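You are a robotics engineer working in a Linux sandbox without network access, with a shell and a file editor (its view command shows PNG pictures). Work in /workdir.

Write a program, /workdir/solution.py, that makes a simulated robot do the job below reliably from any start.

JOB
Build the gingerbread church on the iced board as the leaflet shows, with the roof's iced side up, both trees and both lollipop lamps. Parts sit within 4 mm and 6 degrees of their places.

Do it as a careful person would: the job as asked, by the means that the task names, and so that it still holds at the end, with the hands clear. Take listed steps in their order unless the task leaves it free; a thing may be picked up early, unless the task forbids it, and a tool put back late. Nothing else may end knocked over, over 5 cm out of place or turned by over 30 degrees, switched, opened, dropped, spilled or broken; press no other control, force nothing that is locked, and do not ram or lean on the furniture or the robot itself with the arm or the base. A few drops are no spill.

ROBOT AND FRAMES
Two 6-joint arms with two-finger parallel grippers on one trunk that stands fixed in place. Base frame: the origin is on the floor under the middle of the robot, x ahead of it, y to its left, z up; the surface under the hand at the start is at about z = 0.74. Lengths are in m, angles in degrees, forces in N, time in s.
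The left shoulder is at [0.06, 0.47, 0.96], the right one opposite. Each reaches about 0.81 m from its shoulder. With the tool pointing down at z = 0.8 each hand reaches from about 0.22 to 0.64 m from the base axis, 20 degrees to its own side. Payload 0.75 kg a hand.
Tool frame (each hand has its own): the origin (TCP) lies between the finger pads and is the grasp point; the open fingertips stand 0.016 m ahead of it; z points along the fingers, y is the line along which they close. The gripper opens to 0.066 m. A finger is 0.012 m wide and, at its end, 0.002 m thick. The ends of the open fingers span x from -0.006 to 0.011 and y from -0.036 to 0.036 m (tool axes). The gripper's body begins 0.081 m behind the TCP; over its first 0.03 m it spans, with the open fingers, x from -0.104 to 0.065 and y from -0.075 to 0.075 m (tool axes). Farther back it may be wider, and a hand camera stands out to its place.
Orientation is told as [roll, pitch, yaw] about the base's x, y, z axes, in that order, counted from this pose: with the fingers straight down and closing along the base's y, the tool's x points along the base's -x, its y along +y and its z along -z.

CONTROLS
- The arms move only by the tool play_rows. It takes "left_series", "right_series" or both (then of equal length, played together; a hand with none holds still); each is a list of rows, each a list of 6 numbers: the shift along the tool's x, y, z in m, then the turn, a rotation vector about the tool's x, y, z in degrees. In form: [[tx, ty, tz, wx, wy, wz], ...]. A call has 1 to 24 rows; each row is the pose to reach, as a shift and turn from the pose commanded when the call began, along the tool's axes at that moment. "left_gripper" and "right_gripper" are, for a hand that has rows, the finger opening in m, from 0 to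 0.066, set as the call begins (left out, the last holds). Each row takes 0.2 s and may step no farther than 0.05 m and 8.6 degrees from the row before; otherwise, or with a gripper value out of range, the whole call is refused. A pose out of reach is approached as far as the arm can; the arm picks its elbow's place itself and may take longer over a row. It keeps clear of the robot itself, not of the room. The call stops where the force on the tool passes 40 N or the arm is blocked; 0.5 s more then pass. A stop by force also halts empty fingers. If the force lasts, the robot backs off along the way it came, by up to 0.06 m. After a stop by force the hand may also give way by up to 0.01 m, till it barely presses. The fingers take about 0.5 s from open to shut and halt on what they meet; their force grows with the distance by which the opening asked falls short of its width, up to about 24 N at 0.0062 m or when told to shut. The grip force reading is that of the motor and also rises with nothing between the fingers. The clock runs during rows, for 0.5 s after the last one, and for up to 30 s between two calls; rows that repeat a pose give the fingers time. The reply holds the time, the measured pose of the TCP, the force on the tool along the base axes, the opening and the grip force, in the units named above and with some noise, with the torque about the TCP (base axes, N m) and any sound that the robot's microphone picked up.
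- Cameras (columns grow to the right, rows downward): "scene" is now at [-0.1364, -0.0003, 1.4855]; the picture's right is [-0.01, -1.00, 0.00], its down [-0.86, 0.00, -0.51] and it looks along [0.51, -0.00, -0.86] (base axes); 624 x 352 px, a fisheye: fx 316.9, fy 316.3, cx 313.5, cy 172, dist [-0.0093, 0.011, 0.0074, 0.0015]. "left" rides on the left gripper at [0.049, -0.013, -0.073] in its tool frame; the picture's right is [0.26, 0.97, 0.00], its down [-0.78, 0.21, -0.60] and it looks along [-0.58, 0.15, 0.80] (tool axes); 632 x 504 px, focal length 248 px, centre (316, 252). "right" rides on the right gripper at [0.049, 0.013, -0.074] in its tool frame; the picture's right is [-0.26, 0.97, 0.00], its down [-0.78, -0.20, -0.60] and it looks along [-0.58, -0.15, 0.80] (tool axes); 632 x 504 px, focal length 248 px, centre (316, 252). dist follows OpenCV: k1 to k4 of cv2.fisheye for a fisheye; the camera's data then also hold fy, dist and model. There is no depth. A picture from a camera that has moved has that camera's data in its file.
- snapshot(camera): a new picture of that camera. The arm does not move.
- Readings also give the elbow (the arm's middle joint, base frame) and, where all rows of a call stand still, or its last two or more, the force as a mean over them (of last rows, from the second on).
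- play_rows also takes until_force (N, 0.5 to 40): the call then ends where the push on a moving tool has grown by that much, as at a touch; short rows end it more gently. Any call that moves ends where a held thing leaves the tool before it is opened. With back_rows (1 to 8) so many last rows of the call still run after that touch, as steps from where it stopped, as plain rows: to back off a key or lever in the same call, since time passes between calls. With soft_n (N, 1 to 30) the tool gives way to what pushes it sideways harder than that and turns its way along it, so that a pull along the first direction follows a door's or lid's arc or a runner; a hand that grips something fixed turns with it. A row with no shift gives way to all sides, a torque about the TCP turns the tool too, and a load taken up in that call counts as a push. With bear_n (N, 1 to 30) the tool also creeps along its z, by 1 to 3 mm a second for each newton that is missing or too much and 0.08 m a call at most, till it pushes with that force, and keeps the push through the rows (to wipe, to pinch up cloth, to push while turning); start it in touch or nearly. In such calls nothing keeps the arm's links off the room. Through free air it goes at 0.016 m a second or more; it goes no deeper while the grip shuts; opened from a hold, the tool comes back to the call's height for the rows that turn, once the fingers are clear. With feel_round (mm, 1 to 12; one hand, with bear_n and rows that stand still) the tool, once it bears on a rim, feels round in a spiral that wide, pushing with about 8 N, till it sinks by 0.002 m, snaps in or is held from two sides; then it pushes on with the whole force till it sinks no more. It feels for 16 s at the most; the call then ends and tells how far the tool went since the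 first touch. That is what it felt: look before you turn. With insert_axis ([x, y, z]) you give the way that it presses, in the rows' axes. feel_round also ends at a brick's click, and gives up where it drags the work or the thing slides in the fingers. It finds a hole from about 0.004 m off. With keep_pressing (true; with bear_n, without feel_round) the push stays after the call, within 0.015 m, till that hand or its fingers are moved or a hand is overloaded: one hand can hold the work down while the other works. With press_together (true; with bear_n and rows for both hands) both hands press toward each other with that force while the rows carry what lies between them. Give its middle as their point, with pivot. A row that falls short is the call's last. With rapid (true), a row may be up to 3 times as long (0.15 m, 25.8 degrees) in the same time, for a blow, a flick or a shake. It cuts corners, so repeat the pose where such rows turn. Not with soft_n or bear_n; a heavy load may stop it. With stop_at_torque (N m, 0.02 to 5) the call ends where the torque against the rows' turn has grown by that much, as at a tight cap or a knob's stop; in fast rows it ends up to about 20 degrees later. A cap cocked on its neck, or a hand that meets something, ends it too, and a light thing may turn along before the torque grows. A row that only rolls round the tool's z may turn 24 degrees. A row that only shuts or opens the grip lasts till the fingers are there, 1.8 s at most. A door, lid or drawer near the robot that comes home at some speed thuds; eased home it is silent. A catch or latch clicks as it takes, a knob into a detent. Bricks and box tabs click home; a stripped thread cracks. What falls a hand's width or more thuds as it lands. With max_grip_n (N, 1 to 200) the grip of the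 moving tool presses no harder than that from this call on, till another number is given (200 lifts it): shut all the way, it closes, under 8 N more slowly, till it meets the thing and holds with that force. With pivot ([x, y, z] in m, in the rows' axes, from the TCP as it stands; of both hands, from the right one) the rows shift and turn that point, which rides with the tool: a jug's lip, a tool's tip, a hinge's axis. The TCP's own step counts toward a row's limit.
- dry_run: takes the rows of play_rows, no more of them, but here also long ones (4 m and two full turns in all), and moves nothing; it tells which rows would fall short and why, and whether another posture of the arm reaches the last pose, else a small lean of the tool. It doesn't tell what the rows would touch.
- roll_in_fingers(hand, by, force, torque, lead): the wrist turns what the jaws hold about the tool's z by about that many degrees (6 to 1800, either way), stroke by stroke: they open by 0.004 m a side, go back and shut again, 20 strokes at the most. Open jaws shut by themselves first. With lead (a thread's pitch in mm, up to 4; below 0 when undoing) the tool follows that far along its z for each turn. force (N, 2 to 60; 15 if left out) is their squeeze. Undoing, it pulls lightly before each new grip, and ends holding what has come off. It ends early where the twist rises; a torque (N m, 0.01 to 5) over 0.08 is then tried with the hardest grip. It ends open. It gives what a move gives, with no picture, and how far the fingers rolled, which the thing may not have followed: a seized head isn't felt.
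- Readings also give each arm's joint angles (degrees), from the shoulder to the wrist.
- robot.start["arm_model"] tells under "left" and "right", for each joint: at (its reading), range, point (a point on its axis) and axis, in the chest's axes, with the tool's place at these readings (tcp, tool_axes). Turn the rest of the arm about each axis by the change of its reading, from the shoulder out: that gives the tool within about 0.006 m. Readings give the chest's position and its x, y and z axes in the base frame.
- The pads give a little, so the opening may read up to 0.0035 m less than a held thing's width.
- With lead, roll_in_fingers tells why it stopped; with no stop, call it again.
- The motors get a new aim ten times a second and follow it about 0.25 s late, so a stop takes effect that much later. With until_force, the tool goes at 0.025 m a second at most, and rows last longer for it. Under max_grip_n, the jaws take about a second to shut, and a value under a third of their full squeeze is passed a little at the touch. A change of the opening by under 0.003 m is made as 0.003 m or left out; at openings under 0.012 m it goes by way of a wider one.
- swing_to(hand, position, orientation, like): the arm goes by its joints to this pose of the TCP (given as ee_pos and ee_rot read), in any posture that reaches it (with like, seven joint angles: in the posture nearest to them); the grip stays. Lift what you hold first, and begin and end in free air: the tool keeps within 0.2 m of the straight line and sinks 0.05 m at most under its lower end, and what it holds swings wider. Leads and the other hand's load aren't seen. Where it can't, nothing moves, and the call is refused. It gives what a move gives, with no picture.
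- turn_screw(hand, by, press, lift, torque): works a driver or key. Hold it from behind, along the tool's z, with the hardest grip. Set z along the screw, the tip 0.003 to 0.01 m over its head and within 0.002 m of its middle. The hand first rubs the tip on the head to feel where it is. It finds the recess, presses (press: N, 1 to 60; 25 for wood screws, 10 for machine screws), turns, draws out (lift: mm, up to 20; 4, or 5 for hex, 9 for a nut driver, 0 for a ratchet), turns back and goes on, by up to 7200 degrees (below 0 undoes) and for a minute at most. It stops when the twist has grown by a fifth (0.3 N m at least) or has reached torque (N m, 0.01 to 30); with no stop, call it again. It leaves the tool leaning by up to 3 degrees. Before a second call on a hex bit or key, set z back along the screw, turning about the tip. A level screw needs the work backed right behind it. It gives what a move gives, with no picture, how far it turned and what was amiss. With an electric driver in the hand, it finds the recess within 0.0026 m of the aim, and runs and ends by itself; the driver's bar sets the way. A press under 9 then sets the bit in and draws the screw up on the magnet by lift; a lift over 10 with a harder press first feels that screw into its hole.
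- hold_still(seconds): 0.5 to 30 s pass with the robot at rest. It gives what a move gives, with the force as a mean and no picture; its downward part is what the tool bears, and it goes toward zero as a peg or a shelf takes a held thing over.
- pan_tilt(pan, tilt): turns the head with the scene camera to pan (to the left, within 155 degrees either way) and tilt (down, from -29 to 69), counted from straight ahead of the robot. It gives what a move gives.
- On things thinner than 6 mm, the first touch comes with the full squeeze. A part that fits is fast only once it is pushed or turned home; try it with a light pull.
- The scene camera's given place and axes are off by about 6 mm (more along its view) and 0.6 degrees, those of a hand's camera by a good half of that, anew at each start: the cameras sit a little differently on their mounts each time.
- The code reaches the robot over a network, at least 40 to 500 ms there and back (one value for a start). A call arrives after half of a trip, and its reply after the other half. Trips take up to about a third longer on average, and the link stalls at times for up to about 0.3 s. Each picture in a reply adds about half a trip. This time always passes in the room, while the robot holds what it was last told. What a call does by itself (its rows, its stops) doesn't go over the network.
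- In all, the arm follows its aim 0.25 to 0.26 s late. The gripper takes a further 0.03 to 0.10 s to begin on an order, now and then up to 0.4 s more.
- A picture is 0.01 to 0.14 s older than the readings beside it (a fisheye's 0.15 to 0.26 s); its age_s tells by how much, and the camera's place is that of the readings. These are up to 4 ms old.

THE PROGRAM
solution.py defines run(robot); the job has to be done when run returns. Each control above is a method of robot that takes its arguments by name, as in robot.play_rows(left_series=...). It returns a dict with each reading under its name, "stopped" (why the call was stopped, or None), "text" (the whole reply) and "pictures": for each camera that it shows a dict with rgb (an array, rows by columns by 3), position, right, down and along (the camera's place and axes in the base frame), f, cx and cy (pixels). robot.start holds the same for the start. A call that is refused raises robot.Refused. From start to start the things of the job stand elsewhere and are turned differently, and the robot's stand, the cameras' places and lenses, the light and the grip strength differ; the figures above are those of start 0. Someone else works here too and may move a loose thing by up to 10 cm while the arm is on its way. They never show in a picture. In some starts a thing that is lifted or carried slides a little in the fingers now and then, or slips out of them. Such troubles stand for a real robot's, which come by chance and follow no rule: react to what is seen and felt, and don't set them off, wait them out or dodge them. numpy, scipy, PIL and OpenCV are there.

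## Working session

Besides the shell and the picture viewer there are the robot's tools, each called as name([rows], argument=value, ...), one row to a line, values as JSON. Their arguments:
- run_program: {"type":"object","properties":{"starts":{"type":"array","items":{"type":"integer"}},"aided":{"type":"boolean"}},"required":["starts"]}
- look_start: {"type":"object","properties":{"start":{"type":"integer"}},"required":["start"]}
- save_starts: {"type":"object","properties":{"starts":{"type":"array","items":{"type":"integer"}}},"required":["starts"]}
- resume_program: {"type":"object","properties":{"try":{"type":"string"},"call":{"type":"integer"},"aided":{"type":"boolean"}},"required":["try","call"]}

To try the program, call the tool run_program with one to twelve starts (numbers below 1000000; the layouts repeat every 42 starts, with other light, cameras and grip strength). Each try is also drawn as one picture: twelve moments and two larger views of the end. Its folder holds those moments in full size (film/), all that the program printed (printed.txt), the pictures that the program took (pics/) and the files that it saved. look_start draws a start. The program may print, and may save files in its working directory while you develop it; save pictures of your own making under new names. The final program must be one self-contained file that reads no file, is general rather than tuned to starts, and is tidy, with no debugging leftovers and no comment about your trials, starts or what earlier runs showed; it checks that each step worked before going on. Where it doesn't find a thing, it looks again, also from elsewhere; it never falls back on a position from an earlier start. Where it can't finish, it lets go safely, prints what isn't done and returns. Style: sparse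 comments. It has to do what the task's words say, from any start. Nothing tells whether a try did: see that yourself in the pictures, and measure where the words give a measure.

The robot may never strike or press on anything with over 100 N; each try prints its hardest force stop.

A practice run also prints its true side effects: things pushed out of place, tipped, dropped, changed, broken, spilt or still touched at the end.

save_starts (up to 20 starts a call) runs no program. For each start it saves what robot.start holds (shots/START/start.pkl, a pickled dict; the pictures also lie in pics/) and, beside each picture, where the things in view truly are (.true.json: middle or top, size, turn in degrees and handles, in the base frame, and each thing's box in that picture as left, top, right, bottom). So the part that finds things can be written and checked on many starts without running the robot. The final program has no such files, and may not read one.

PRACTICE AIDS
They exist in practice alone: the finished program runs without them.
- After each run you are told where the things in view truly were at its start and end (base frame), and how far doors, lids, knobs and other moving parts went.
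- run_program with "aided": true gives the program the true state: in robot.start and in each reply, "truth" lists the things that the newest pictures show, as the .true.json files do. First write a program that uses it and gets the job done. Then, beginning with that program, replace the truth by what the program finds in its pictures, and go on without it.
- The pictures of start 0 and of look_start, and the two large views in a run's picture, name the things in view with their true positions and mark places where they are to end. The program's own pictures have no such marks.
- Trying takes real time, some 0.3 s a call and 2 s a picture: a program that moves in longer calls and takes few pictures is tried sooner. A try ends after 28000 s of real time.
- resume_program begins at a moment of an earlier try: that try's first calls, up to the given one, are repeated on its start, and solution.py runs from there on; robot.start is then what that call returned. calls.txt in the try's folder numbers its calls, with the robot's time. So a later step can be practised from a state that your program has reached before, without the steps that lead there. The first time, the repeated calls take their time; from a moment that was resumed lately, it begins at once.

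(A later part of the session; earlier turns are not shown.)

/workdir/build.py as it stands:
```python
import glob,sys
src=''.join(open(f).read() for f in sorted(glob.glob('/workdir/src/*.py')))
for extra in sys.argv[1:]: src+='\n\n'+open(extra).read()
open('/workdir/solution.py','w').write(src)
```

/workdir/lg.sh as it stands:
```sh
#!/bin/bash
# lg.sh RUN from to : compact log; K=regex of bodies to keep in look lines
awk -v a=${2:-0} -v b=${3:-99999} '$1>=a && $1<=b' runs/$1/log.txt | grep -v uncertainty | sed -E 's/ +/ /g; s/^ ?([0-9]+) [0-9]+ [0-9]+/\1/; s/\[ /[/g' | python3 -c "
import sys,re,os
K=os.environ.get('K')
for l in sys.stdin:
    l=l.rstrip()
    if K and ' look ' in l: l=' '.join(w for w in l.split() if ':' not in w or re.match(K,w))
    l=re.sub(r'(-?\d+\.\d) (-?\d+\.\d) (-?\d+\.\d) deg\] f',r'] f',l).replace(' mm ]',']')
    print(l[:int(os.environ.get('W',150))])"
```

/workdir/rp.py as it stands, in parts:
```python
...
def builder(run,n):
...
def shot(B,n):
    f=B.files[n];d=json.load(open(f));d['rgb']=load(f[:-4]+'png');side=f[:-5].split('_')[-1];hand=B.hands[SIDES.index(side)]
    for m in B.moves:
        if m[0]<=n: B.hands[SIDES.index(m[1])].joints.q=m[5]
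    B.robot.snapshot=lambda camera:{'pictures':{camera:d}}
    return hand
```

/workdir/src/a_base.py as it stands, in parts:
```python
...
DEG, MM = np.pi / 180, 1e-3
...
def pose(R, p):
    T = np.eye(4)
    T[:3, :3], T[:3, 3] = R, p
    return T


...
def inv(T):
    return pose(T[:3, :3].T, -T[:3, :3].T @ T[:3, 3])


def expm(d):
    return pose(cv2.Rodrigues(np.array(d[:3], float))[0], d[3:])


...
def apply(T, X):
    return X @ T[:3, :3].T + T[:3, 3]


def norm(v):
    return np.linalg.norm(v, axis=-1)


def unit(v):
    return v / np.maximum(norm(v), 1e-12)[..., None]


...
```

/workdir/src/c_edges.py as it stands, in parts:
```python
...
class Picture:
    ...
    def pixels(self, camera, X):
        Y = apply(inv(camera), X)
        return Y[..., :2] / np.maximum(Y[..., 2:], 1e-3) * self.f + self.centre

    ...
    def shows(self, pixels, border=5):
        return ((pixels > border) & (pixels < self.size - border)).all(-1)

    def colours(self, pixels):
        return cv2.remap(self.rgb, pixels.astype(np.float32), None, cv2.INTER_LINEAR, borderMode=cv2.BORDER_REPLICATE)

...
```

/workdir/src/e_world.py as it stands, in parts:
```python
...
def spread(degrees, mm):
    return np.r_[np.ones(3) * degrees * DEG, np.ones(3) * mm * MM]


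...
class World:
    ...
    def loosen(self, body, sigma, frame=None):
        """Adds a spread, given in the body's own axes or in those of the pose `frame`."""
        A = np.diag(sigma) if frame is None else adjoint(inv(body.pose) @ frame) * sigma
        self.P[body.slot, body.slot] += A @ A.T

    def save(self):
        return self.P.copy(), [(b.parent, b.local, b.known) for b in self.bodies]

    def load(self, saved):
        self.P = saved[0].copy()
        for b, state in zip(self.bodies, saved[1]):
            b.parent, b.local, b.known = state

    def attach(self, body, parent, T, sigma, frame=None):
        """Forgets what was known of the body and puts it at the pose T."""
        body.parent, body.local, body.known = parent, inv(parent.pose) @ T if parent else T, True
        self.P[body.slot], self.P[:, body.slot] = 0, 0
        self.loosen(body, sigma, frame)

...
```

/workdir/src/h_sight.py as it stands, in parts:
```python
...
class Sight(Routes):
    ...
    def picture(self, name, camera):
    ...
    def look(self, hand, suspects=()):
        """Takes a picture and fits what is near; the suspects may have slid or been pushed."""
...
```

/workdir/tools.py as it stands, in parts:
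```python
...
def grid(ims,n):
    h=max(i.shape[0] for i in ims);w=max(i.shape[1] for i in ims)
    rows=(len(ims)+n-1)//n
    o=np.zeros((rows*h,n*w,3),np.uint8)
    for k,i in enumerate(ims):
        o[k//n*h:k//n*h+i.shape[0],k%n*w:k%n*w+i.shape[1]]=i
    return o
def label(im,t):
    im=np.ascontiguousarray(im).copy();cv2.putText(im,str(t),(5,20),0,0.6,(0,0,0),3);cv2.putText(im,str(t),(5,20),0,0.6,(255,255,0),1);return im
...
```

```bash
cd /workdir && cat > tmp/pin.py <<'EOF'
import sys; sys.path.insert(0,'.')
from rp import *
import re
ims=[]
for run,cp,ns in [('038_start2',803,(815,818,827,830,842,857,860,862,882)),('038_start4',844,None),('038_start30',795,None)]:
    B=builder(run,cp);cross=[p for p in B.parts if p.kind=='cross'][0];spire=[p for p in B.parts if p.kind=='spire'][0]
    L=[l for l in open(f'runs/{run}/log.txt') if l.split()[0].isdigit() and int(l.split()[0])>cp]
    l=[l for l in L if 'measure_held cross' in l][0];v=np.array([float(x) for x in re.findall(r'-?\d+\.\d',l.split('[')[1].split(']')[0])])
    side=[l for l in L if ' plan ' in l][1].split('>')[-1].split('plan')[-1].split()[0]
    hand=B.hands[side=='r'];hand.held=cross;hand.opening=6
    first=int(l.split()[0])
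    ns=ns or [int(l.split()[0]) for l in L if ' look '+'rl'[side=='r'] in l and first-8<int(l.split()[0])<first+1]
    for k,n in enumerate(ns):
        h=shot(B,n)
        if not k: B.world.attach(cross,hand.tool,hand.tool.pose@inv(expm(np.r_[v[3:]*DEG,v[:3]*MM])),spread(1,1))
        B.world.loosen(spire,spread(.5,.5));B.world.loosen(cross,spread(.5,.5));B.world.loosen(h.tool,spread(.2,1))
        pic=B.look(h,[cross,spire]);eye=h.camera.pose
        T=cross.pose;s=unit(T[:3,3]-eye[:3,3]);ax=unit(np.cross(T[:3,2],s))
        X,Z=np.meshgrid(np.arange(-15,15,.1),np.arange(20,-35,-.1))
        P=T[:3,3]+X[...,None]*ax*MM+Z[...,None]*T[:3,2]*MM
        im=np.clip(pic.colours(pic.pixels(eye,P)),0,255).astype(np.uint8)
        for z in (0,-5,-10,-15): im[int((20-z)*10),::6]=(0,255,255)
        for x in (-2,2): im[::12,int((15+x)*10)]=(255,0,255)
        ims.append(label(im,'%d %.0f'%(n,np.arcsin(s@T[:3,2])/DEG)))
save('tmp/a.png',grid(ims[:12],6))
EOF
python3 build.py && python3 tmp/pin.py
```

```text
(no output)
```

View /workdir/tmp/a.png

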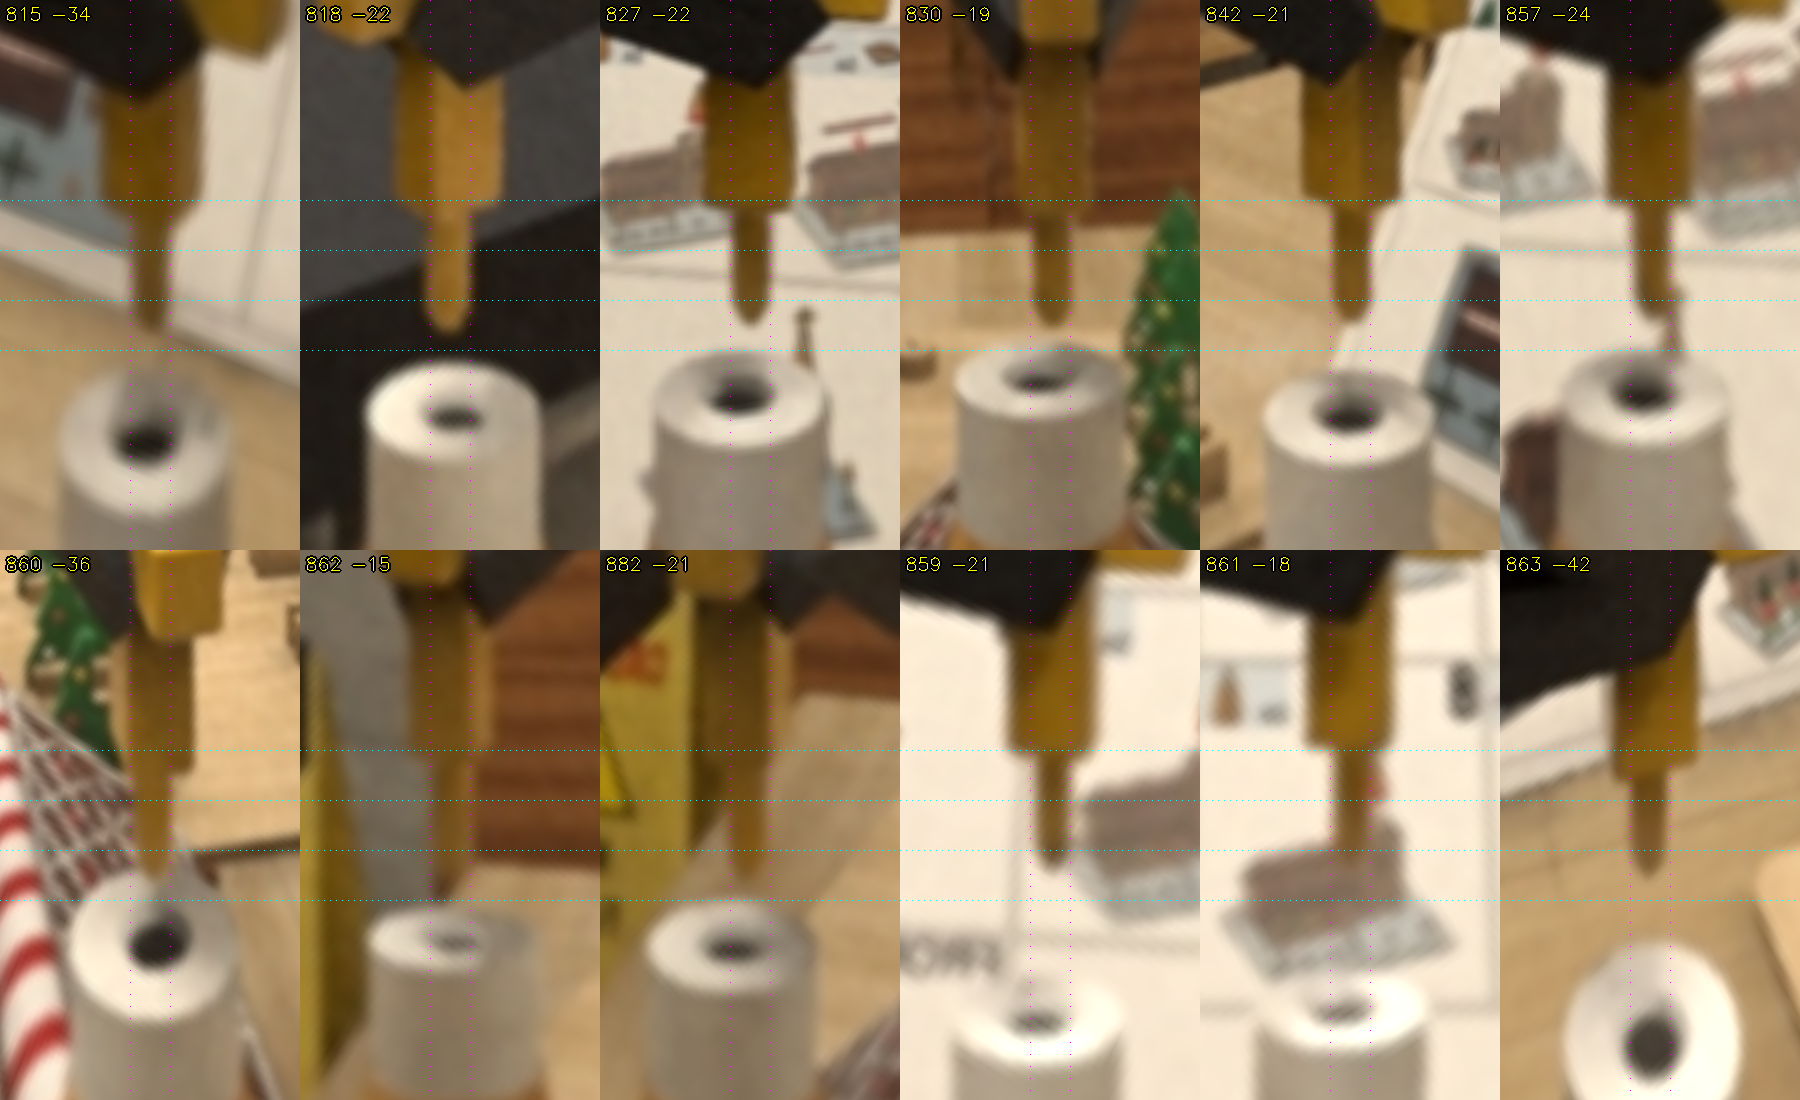

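```bash
cd /workdir && K='lo2' W=170 ./lg.sh 038_start5 962 1060 | grep -v " line \|look [lr]$\|final" | cut -c1-150; grep truth runs/038_start5/log.txt | python3 -c "
import sys,ast
for l in sys.stdin:
    for t in ast.literal_eval(l[l.index('['):]):
        if 'loll' in t['name']: print(t['centre'],t.get('tilt'))"; for s in 2 4 6 9; do grep truth runs/038_start$s/log.txt | python3 -c "
import sys,ast
print({(tuple(t['centre']),t.get('tilt')) for l in sys.stdin for t in ast.literal_eval(l[l.index('['):]) if 'loll' in t['name']})"; grep "final 1[89]" runs/038_start$s/log.txt; done
```

```text
962 checkpoint 962
962 ===== 18 lollipop
964 look l lo21:75/95 lo22:64/75
964 confirm lollipop True true-est [-37. 5.3 25.1] tilt 0 yaw -90.0 (4.1s)
964 plan l [-9. -3. 31.] dir [0.81 0.3 0.5 ] > r [-3. 8. 63.] dir [0.33 -0.91 -0.26] release [0.0 -0.0 4.2 mm -0.0 0.0 70.0 deg]
966 look l lo21:75/125 lo22:69/88
967 grip l 20 -> 19.5
970 grip l 0 -> 3.6
970 take lollipop [1.2 0.0 0.1 mm -0.0 -0.1 0.0 deg] (10.2s)
971 plan l [-9. -3. 32.] dir [0.81 0.3 0.5 ] > r [0. 5. 62.] dir [0. -0.97 -0.26] release [0.0 0.0 4.2 mm 0.0 -0.0 90.0 deg]
976 look r lo21:60/107
976 measure_held lollipop in hand [-9.6 -3.3 32.4 mm -83.7 -15.8 -138.8 deg] true-est - (5.3s)
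978 look r lo21:66/106
979 grip r 34 -> 33.8
982 grip r 0 -> 16.6
982 take lollipop [-0.1 0.0 0.5 mm -0.0 -0.2 -0.0 deg] (14.0s)
983 grip l 6.8 -> 7.1
984 grip l 20 -> 20.2
987 plan r [0. 4. 62.] dir [0. -0.97 -0.26] release [0.0 0.0 4.2 mm -0.0 0.0 90.0 deg]
990 look r lo21:62/102
993 look l lo21:76/97
995 look l lo21:72/69
997 look l lo21:70/83
997 measure_held lollipop in hand [-0.0 4.9 61.2 mm 80.5 81.1 -61.7 deg] true-est - (32.8s)
999 look l lo21:68/93
1000 sink part [-0.7 1.4 4.1 mm 0.2 0.3 0.1 deg] step 5.9 f [-5.7 -5.9 3.5]
1001 sink part [-0.5 1.3 3.1 mm 0.2 0.3 -0.0 deg] step 1.5 f [-5.3 -5.6 3.3]
1002 sink part [-0.5 1.3 0.8 mm 0.2 0.3 -0.0 deg] step 1.5 f [-5.7 -5.9 5. ]
1003 sink part [-0.1 0.6 0.7 mm -0.1 0.2 -0.1 deg] step 1.5 f [-3.1 -4. 3.6]
1004 sink part [-0.1 0.9 -0.2 mm -0.0 0.2 -0.1 deg] step 1.5 f [-3.9 -4.4 3.9]
1005 sink part [-0.4 1.3 -3.2 mm 0.1 0.3 -0.1 deg] step 2.0 f [-5.4 -5.4 3. ]
1005 peck lollipop 9 through (16.0s)
1006 look l lo21:73/70
1007 grip r 19.6 -> 19.3
1008 grip r 27 -> 27.3
1010 look l lo21:73/97
1011 look r lo21:71/107
1011 placed 18 lollipop [-0.1 0.2 -0.3 mm -2.5 -8.6 -0.2 deg] true-est -
1015 checkpoint 1015
1015 ===== 19 lollipop
1017 look l lo22:70/56
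1017 confirm lollipop True true-est [2.8 -1.8 -0.1] tilt 0 yaw -90.0
1017 plan l [0. -0. 65.] dir [-0.48 0.13 -0.87] release [0.0 -0.0 4.2 mm 0.0 0.0 -15.1 deg]
1019 look l lo22:64/100
1020 grip l 34 -> 33.0
1023 grip l 0 -> 16.8
1023 take lollipop [-1.2 -0.0 0.9 mm -0.0 -0.3 -0.0 deg] (10.5s)
1024 plan l [-1. 0. 65.] dir [-0.49 0.13 -0.86] release [0.0 0.0 4.2 mm 0.0 0.0 -15.0 deg]
1027 look l lo21:62/42 lo22:68/93
1030 look r lo22:64/94
1033 look r lo21:63/62 lo22:64/65
1033 measure_held lollipop in hand [-0.7 0.2 64.0 mm -166.7 20.8 44.7 deg] true-est [1.8 -1.8 -0.9] tilt 3 yaw -79.0 (21.8s)
1035 look r lo21:63/38 lo22:67/61
1040 sink part [0.8 0.3 6.3 mm 0.5 0.0 0.1 deg] step 6.5 f [-1.1 -0.8 2.7]
1041 sink part [0.8 0.2 4.2 mm 0.5 0.0 0.1 deg] step 1.5 f [0.9 -0.3 2.8]
1042 sink part [0.8 -0.1 3.0 mm 0.5 0.0 0.1 deg] step 1.5 f [1.1 -2.3 2.2]
1043 sink part [0.8 0.1 0.6 mm 0.4 -0.0 0.1 deg] step 1.5 f [1.5 -2.4 1.1]
1044 sink part [1.2 -0.4 -1.3 mm 0.2 0.1 0.1 deg] step 1.5 f [2.1 -2. 0.7]
1045 sink part [1.0 -0.5 -1.9 mm 0.2 0.1 0.1 deg] step 2.0 f [1.1 0.1 2.1]
1045 peck lollipop 9 through (21.0s)
1046 look r lo21:65/18 lo22:69/48
1047 grip l 19.999999999999996 -> 19.9
1048 grip l 27 -> 26.9
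1050 look r lo21:64/64 lo22:70/78
1051 look l lo21:67/109 lo22:67/100
1051 placed 19 lollipop [0.1 0.1 -0.3 mm 0.9 3.1 -0.1 deg] true-est [1.4 -1.2 -1. ] tilt 3 yaw -79.0
1056 confirm upper tree half True true-est [1.7 -1.2 -0.1] tilt 0 yaw -177.0 (5.6s)
1056 inspect done (6.3s)
1058 truth scene [{'name': 'iced cake board', 'centre': [0.36, 0.137, 0.751], 'size': [0.28, 0.215, 0.023], 'yaw': 93.0, 'tilt': 0, 'foot_top_z': [0.7
1059 truth left [{'name': 'iced cake board', 'centre': [0.36, 0.137, 0.751], 'size': [0.28, 0.215, 0.023], 'yaw': 93.0, 'tilt': 0, 'foot_top_z': [0.74
1060 truth right [{'name': 'iced cake board', 'centre': [0.36, 0.137, 0.751], 'size': [0.28, 0.215, 0.023], 'yaw': 93.0, 'tilt': 0, 'foot_top_z': [0.7
1060 end [array([0.03, -0.1 , -0.09, 0.57, 1.24, -2.43]), array([-0.11, -0.36, 0.04, 0.83, 0.19, 4.23])]
[0.434, 0.033, 0.784] 3
[0.434, 0.033, 0.784] 3
[0.43, 0.084, 0.784] 10
{((0.325, 0.143, 0.784), 2), ((0.326, 0.083, 0.784), 0)}
1318  4388 4893 final 18 lollipop [  1.4   0.1  -0.2 mm   0.0  -0.5  -1.4 deg] miss 0.28
1318  4388 4893 final 19 lollipop [  0.0   0.2  -0.2 mm  -1.9  -2.4   1.2 deg] miss 0.51
{((0.327, 0.187, 0.784), 5), ((0.329, 0.131, 0.784), 0)}
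1294  3884 4617 final 18 lollipop [  0.1  -0.6  -0.2 mm  -0.1   0.0  -1.8 deg] miss 0.17
1294  3884 4617 final 19 lollipop [ -0.3  -0.3  -0.1 mm   2.2   3.9   0.9 deg] miss 0.75
{((0.32, 0.15, 0.784), 2), ((0.327, 0.091, 0.784), 3)}
1475  4733 5115 final 18 lollipop [  0.7  -0.7  -0.3 mm   1.3   1.7  -0.4 deg] miss 0.59
1475  4733 5115 final 19 lollipop [ -0.3  -0.9  -0.5 mm   1.3   0.8   0.7 deg] miss 0.44
{((0.274, 0.126, 0.784), 0), ((0.277, 0.066, 0.784), 4)}
1330  4438 5213 final 18 lollipop [  0.1   0.0  -0.3 mm   2.8   2.4  -2.0 deg] miss 0.61
1330  4438 5213 final 19 lollipop [ -0.4  -0.5  -0.2 mm   0.1  -0.3   0.2 deg] miss 0.21
```

```bash
cd /workdir && cat > tmp/roof.py <<'EOF'
import sys; sys.path.insert(0,'.')
from rp import *
import re
ims=[];acc=[]
for run,cp,ns in [('038_start4',683,range(684,900)),('038_start9',730,range(731,930)),('038_start2',692,range(693,1000))]:
    B=builder(run,cp);roofs=[p for p in B.parts if p.kind=='roof panel'];out=[]
    for n in ns:
        if n not in B.files: continue
        h=shot(B,n);pic=B.picture(h.side,h.camera);eye=h.camera.pose
        for r in roofs:
            T=r.pose;s=T[:3,3]+T[:3,2]*.037-eye[:3,3]
            c=unit(s)@T[:3,1]
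            if c>.6 and pic.shows(pic.pixels(eye,apply(T,r.shape.corners))).mean()>.7: out.append((c/norm(s),n,r))
    for _,n,r in sorted(out,key=lambda o:-o[0])[:3]:
        sv=B.world.save();h=shot(B,n);B.world.loosen(h.tool,spread(.2,1));pic=B.look(h);eye=h.camera.pose
        X,Z=np.meshgrid(np.arange(-80,80,.25),np.arange(80,-6,-.25))
        P=apply(r.pose,np.stack([X,X*0-2.93,Z],-1)*MM)
        im=np.clip(pic.colours(pic.pixels(eye,P)),0,255).astype(np.uint8);acc.append(im.copy())
        for z in (0,73.9): im[int((80-z)*4),::6]=(0,255,255)
        for x in (-72.9,0,72.9): im[::6,int((80+x)*4)]=(0,255,255)
        ims.append(label(im,'%d %.2f'%(n,r.fit)));B.world.load(sv)
save('tmp/a.png',grid(ims[:12],3));np.save('tmp/roofs.npy',np.array(acc))
EOF
python3 tmp/roof.py
```

```text
(no output)
```

View /workdir/tmp/a.png

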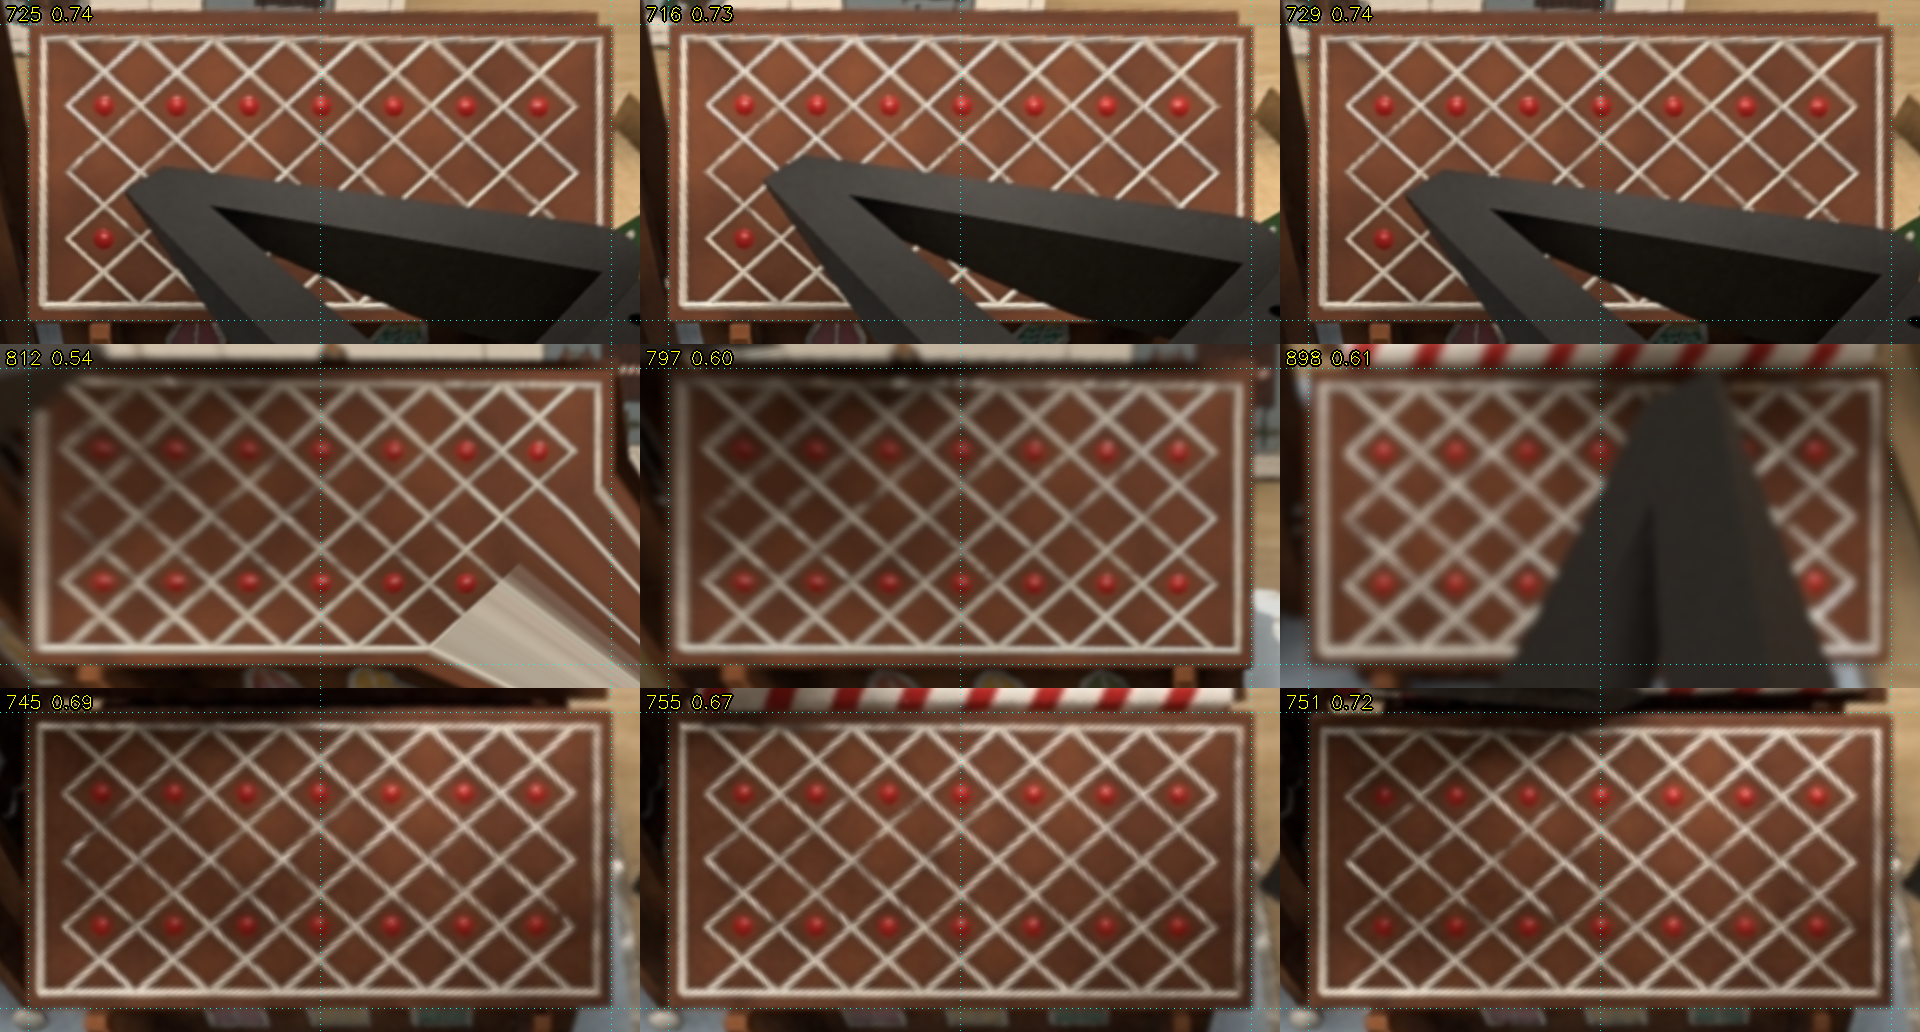

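```bash
cd /workdir && cat > tmp/roof2.py <<'EOF'
import numpy as np,cv2
from scipy.optimize import minimize
from scipy.ndimage import map_coordinates,gaussian_filter
A=np.load('tmp/roofs.npy')[...,2].astype(float)
def segs(px,pz,bx,bz):
    out=[((-bx,e*bz),(bx,e*bz)) for e in (1,-1)]+[((e*bx,-bz),(e*bx,bz)) for e in (1,-1)]
    lat=[((px*(i-3.5),pz*(j-2)),(px*(i-3.5)+e*px/2,pz*(j-2)+f*pz/2)) for i in range(8) for j in range(5) for e in (1,-1) for f in (1,-1) if 0<=i+e/2<=7 and 0<=j+f/2<=4]
    return out,lat
for k in (0,1,4,6,7,8):
    im=gaussian_filter(A[k],2)
    def f(p):
        b,l=segs(*p[2:6]);tot=0
        for S,n in ((b,40),(l,4)):
            S=np.array(S);t=(np.arange(n)+.5)/n;P=(S[:,None,0]+(S[:,None,1]-S[:,None,0])*t[:,None]).reshape(-1,2)+p[:2]
            tot+=map_coordinates(im,[(80-P[:,1])*4,(80+P[:,0])*4],order=1).mean()
        return -tot
    r=minimize(f,[0,37,18.1,16.6,69.3,33.1],method='Nelder-Mead',options=dict(initial_simplex=np.array([0,37,18.1,16.6,69.3,33.1])+np.r_[np.zeros((1,6)),np.eye(6)*.3],maxiter=3000))
    print(k,r.x.round(2))
EOF
python3 tmp/roof2.py; sed -n 1,59p src/a_base.py
```

```text
0 [ 0.28 37.07 18.17 16.63 69.53 33.18]
1 [ 0.37 37.17 18.19 16.64 69.62 33.23]
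4 [-0.   36.75 18.13 16.6  69.5  32.75]
6 [-0.38 37.17 18.16 16.69 69.62 33.17]
7 [ 0.1  36.96 18.16 16.67 69.6  33.04]
8 [-0.   36.62 18.11 16.41 69.25 32.62]
"""Builds the gingerbread church: model-based vision, a two-arm grasp planner and a joint-space servo."""
import contextlib
import functools
import itertools

import cv2
import numpy as np
from scipy.linalg import block_diag
from scipy.sparse.csgraph import shortest_path
from scipy.spatial.transform import Rotation

DEG, MM = np.pi / 180, 1e-3
EYE = np.eye(4)
SIDES = ('left', 'right')
TABLE = 0.74


class Failed(Exception):
    """A step did not work."""


# ---------------------------------------------------------------- poses

def shift(x=0.0, y=0.0, z=0.0):
    """Translation, in mm."""
    T = np.eye(4)
    T[:3, 3] = x * MM, y * MM, z * MM
    return T


def turn(axis, degrees):
    i, j = {'x': (1, 2), 'y': (2, 0), 'z': (0, 1)}[axis]
    T = np.eye(4)
    T[i, i] = T[j, j] = np.cos(degrees * DEG)
    T[j, i] = np.sin(degrees * DEG)
    T[i, j] = -T[j, i]
    return T


def pose(R, p):
    T = np.eye(4)
    T[:3, :3], T[:3, 3] = R, p
    return T


def moved(T, offset):
    return pose(T[:3, :3], T[:3, 3] + offset)


def inv(T):
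    return pose(T[:3, :3].T, -T[:3, :3].T @ T[:3, 3])


def expm(d):
    return pose(cv2.Rodrigues(np.array(d[:3], float))[0], d[3:])


def logm(T):
    return np.r_[Rotation.from_matrix(T[:3, :3]).as_rotvec(), T[:3, 3]]
```

```bash
cd /workdir && grep -l "left the tool" runs/*/log.txt | tr '\n' ' '; echo; grep -h "^ *[0-9]* .*!! " runs/0[23]*/log.txt | sed -E 's/ +/ /g' | cut -d' ' -f5- | cut -c1-110 | sed -E 's/[0-9]+/N/g' | sort | uniq -c | sort -rn | head; grep -c " take " runs/0[23]*/log.txt | awk -F: '{s+=$2} END {print s, "takes"}'; grep -h "not where it was" runs/03*/log.txt | grep "in close_on\|install" | wc -l; grep "not where it was" runs/03*/log.txt | cut -c1-140 | head -20
```

```text
runs/020_start3/log.txt runs/032_start5/log.txt runs/038_start30/log.txt 
      1 play_rows stopped in row N (left hand): the held thing left the tool; the commanded pose is now the measured 
      1 !! play_rows stopped in row N (right hand): the held thing left the tool; the commanded pose is now the measur
      1 !! play_rows stopped in row N (right hand): the held thing left the tool; the commanded pose is now the measu
      1 !! play_rows None None clock: N.N | left_ee_pos: [N.N, N.N, N.N] | left_ee_rot: [N.N, N.N, N.N] |
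      1 !! play_rows None None clock: N.N | left_ee_pos: [N.N, N.N, N.N] | left_ee_rot: [N.N, N.N, N.N]
      1 !! play_rows None None ["right hand out of reach, approached as far as the arm can: row N (row N: the arm woul
      1 !! play_rows None None ["right hand out of reach, approached as far as the arm can: row N (row N: the arm wo
      1 !! play_rows None None ["left hand out of reach, approached as far as the arm can: row N (row N: the arm would
      1 !! play_rows None None ["left hand out of reach, approached as far as the arm can: row N (row N: the arm wou
600 takes
12
runs/030_start10/log.txt:  93   254  154 FAILED in close_on the lollipop is not where it was
runs/030_start10/log.txt:  93   254  154 FAILED in take the lollipop is not where it was
runs/030_start10/log.txt:  93   254  154 FAILED in carry the lollipop is not where it was
runs/030_start10/log.txt: 103   282  168 FAILED in close_on the lollipop is not where it was
runs/030_start10/log.txt: 103   282  168 FAILED in take the lollipop is not where it was
runs/030_start10/log.txt: 103   282  168 FAILED in carry the lollipop is not where it was
runs/030_start10/log.txt: 200   544  304 FAILED in close_on the lollipop is not where it was
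runs/030_start10/log.txt: 200   544  304 FAILED in take the lollipop is not where it was
runs/030_start10/log.txt: 200   544  304 FAILED in carry the lollipop is not where it was
runs/030_start3/log.txt:  79   199  128 FAILED in close_on the lollipop is not where it was
runs/030_start3/log.txt:  79   199  128 FAILED in take the lollipop is not where it was
runs/030_start3/log.txt:  79   199  128 FAILED in straighten the lollipop is not where it was
runs/030_start3/log.txt:  88   227  140 FAILED in close_on the lollipop is not where it was
runs/030_start3/log.txt:  88   227  140 FAILED in take the lollipop is not where it was
runs/030_start3/log.txt:  88   227  140 FAILED in straighten the lollipop is not where it was
runs/030_start3/log.txt: 128   338  200 FAILED in close_on the lollipop is not where it was
runs/030_start3/log.txt: 128   338  200 FAILED in take the lollipop is not where it was
runs/030_start3/log.txt: 128   338  200 FAILED in carry the lollipop is not where it was
runs/032_start11/log.txt:  36    92  144 FAILED in close_on the board is not where it was
runs/032_start11/log.txt:  36    92  144 FAILED in draw_board_near the board is not where it was
```

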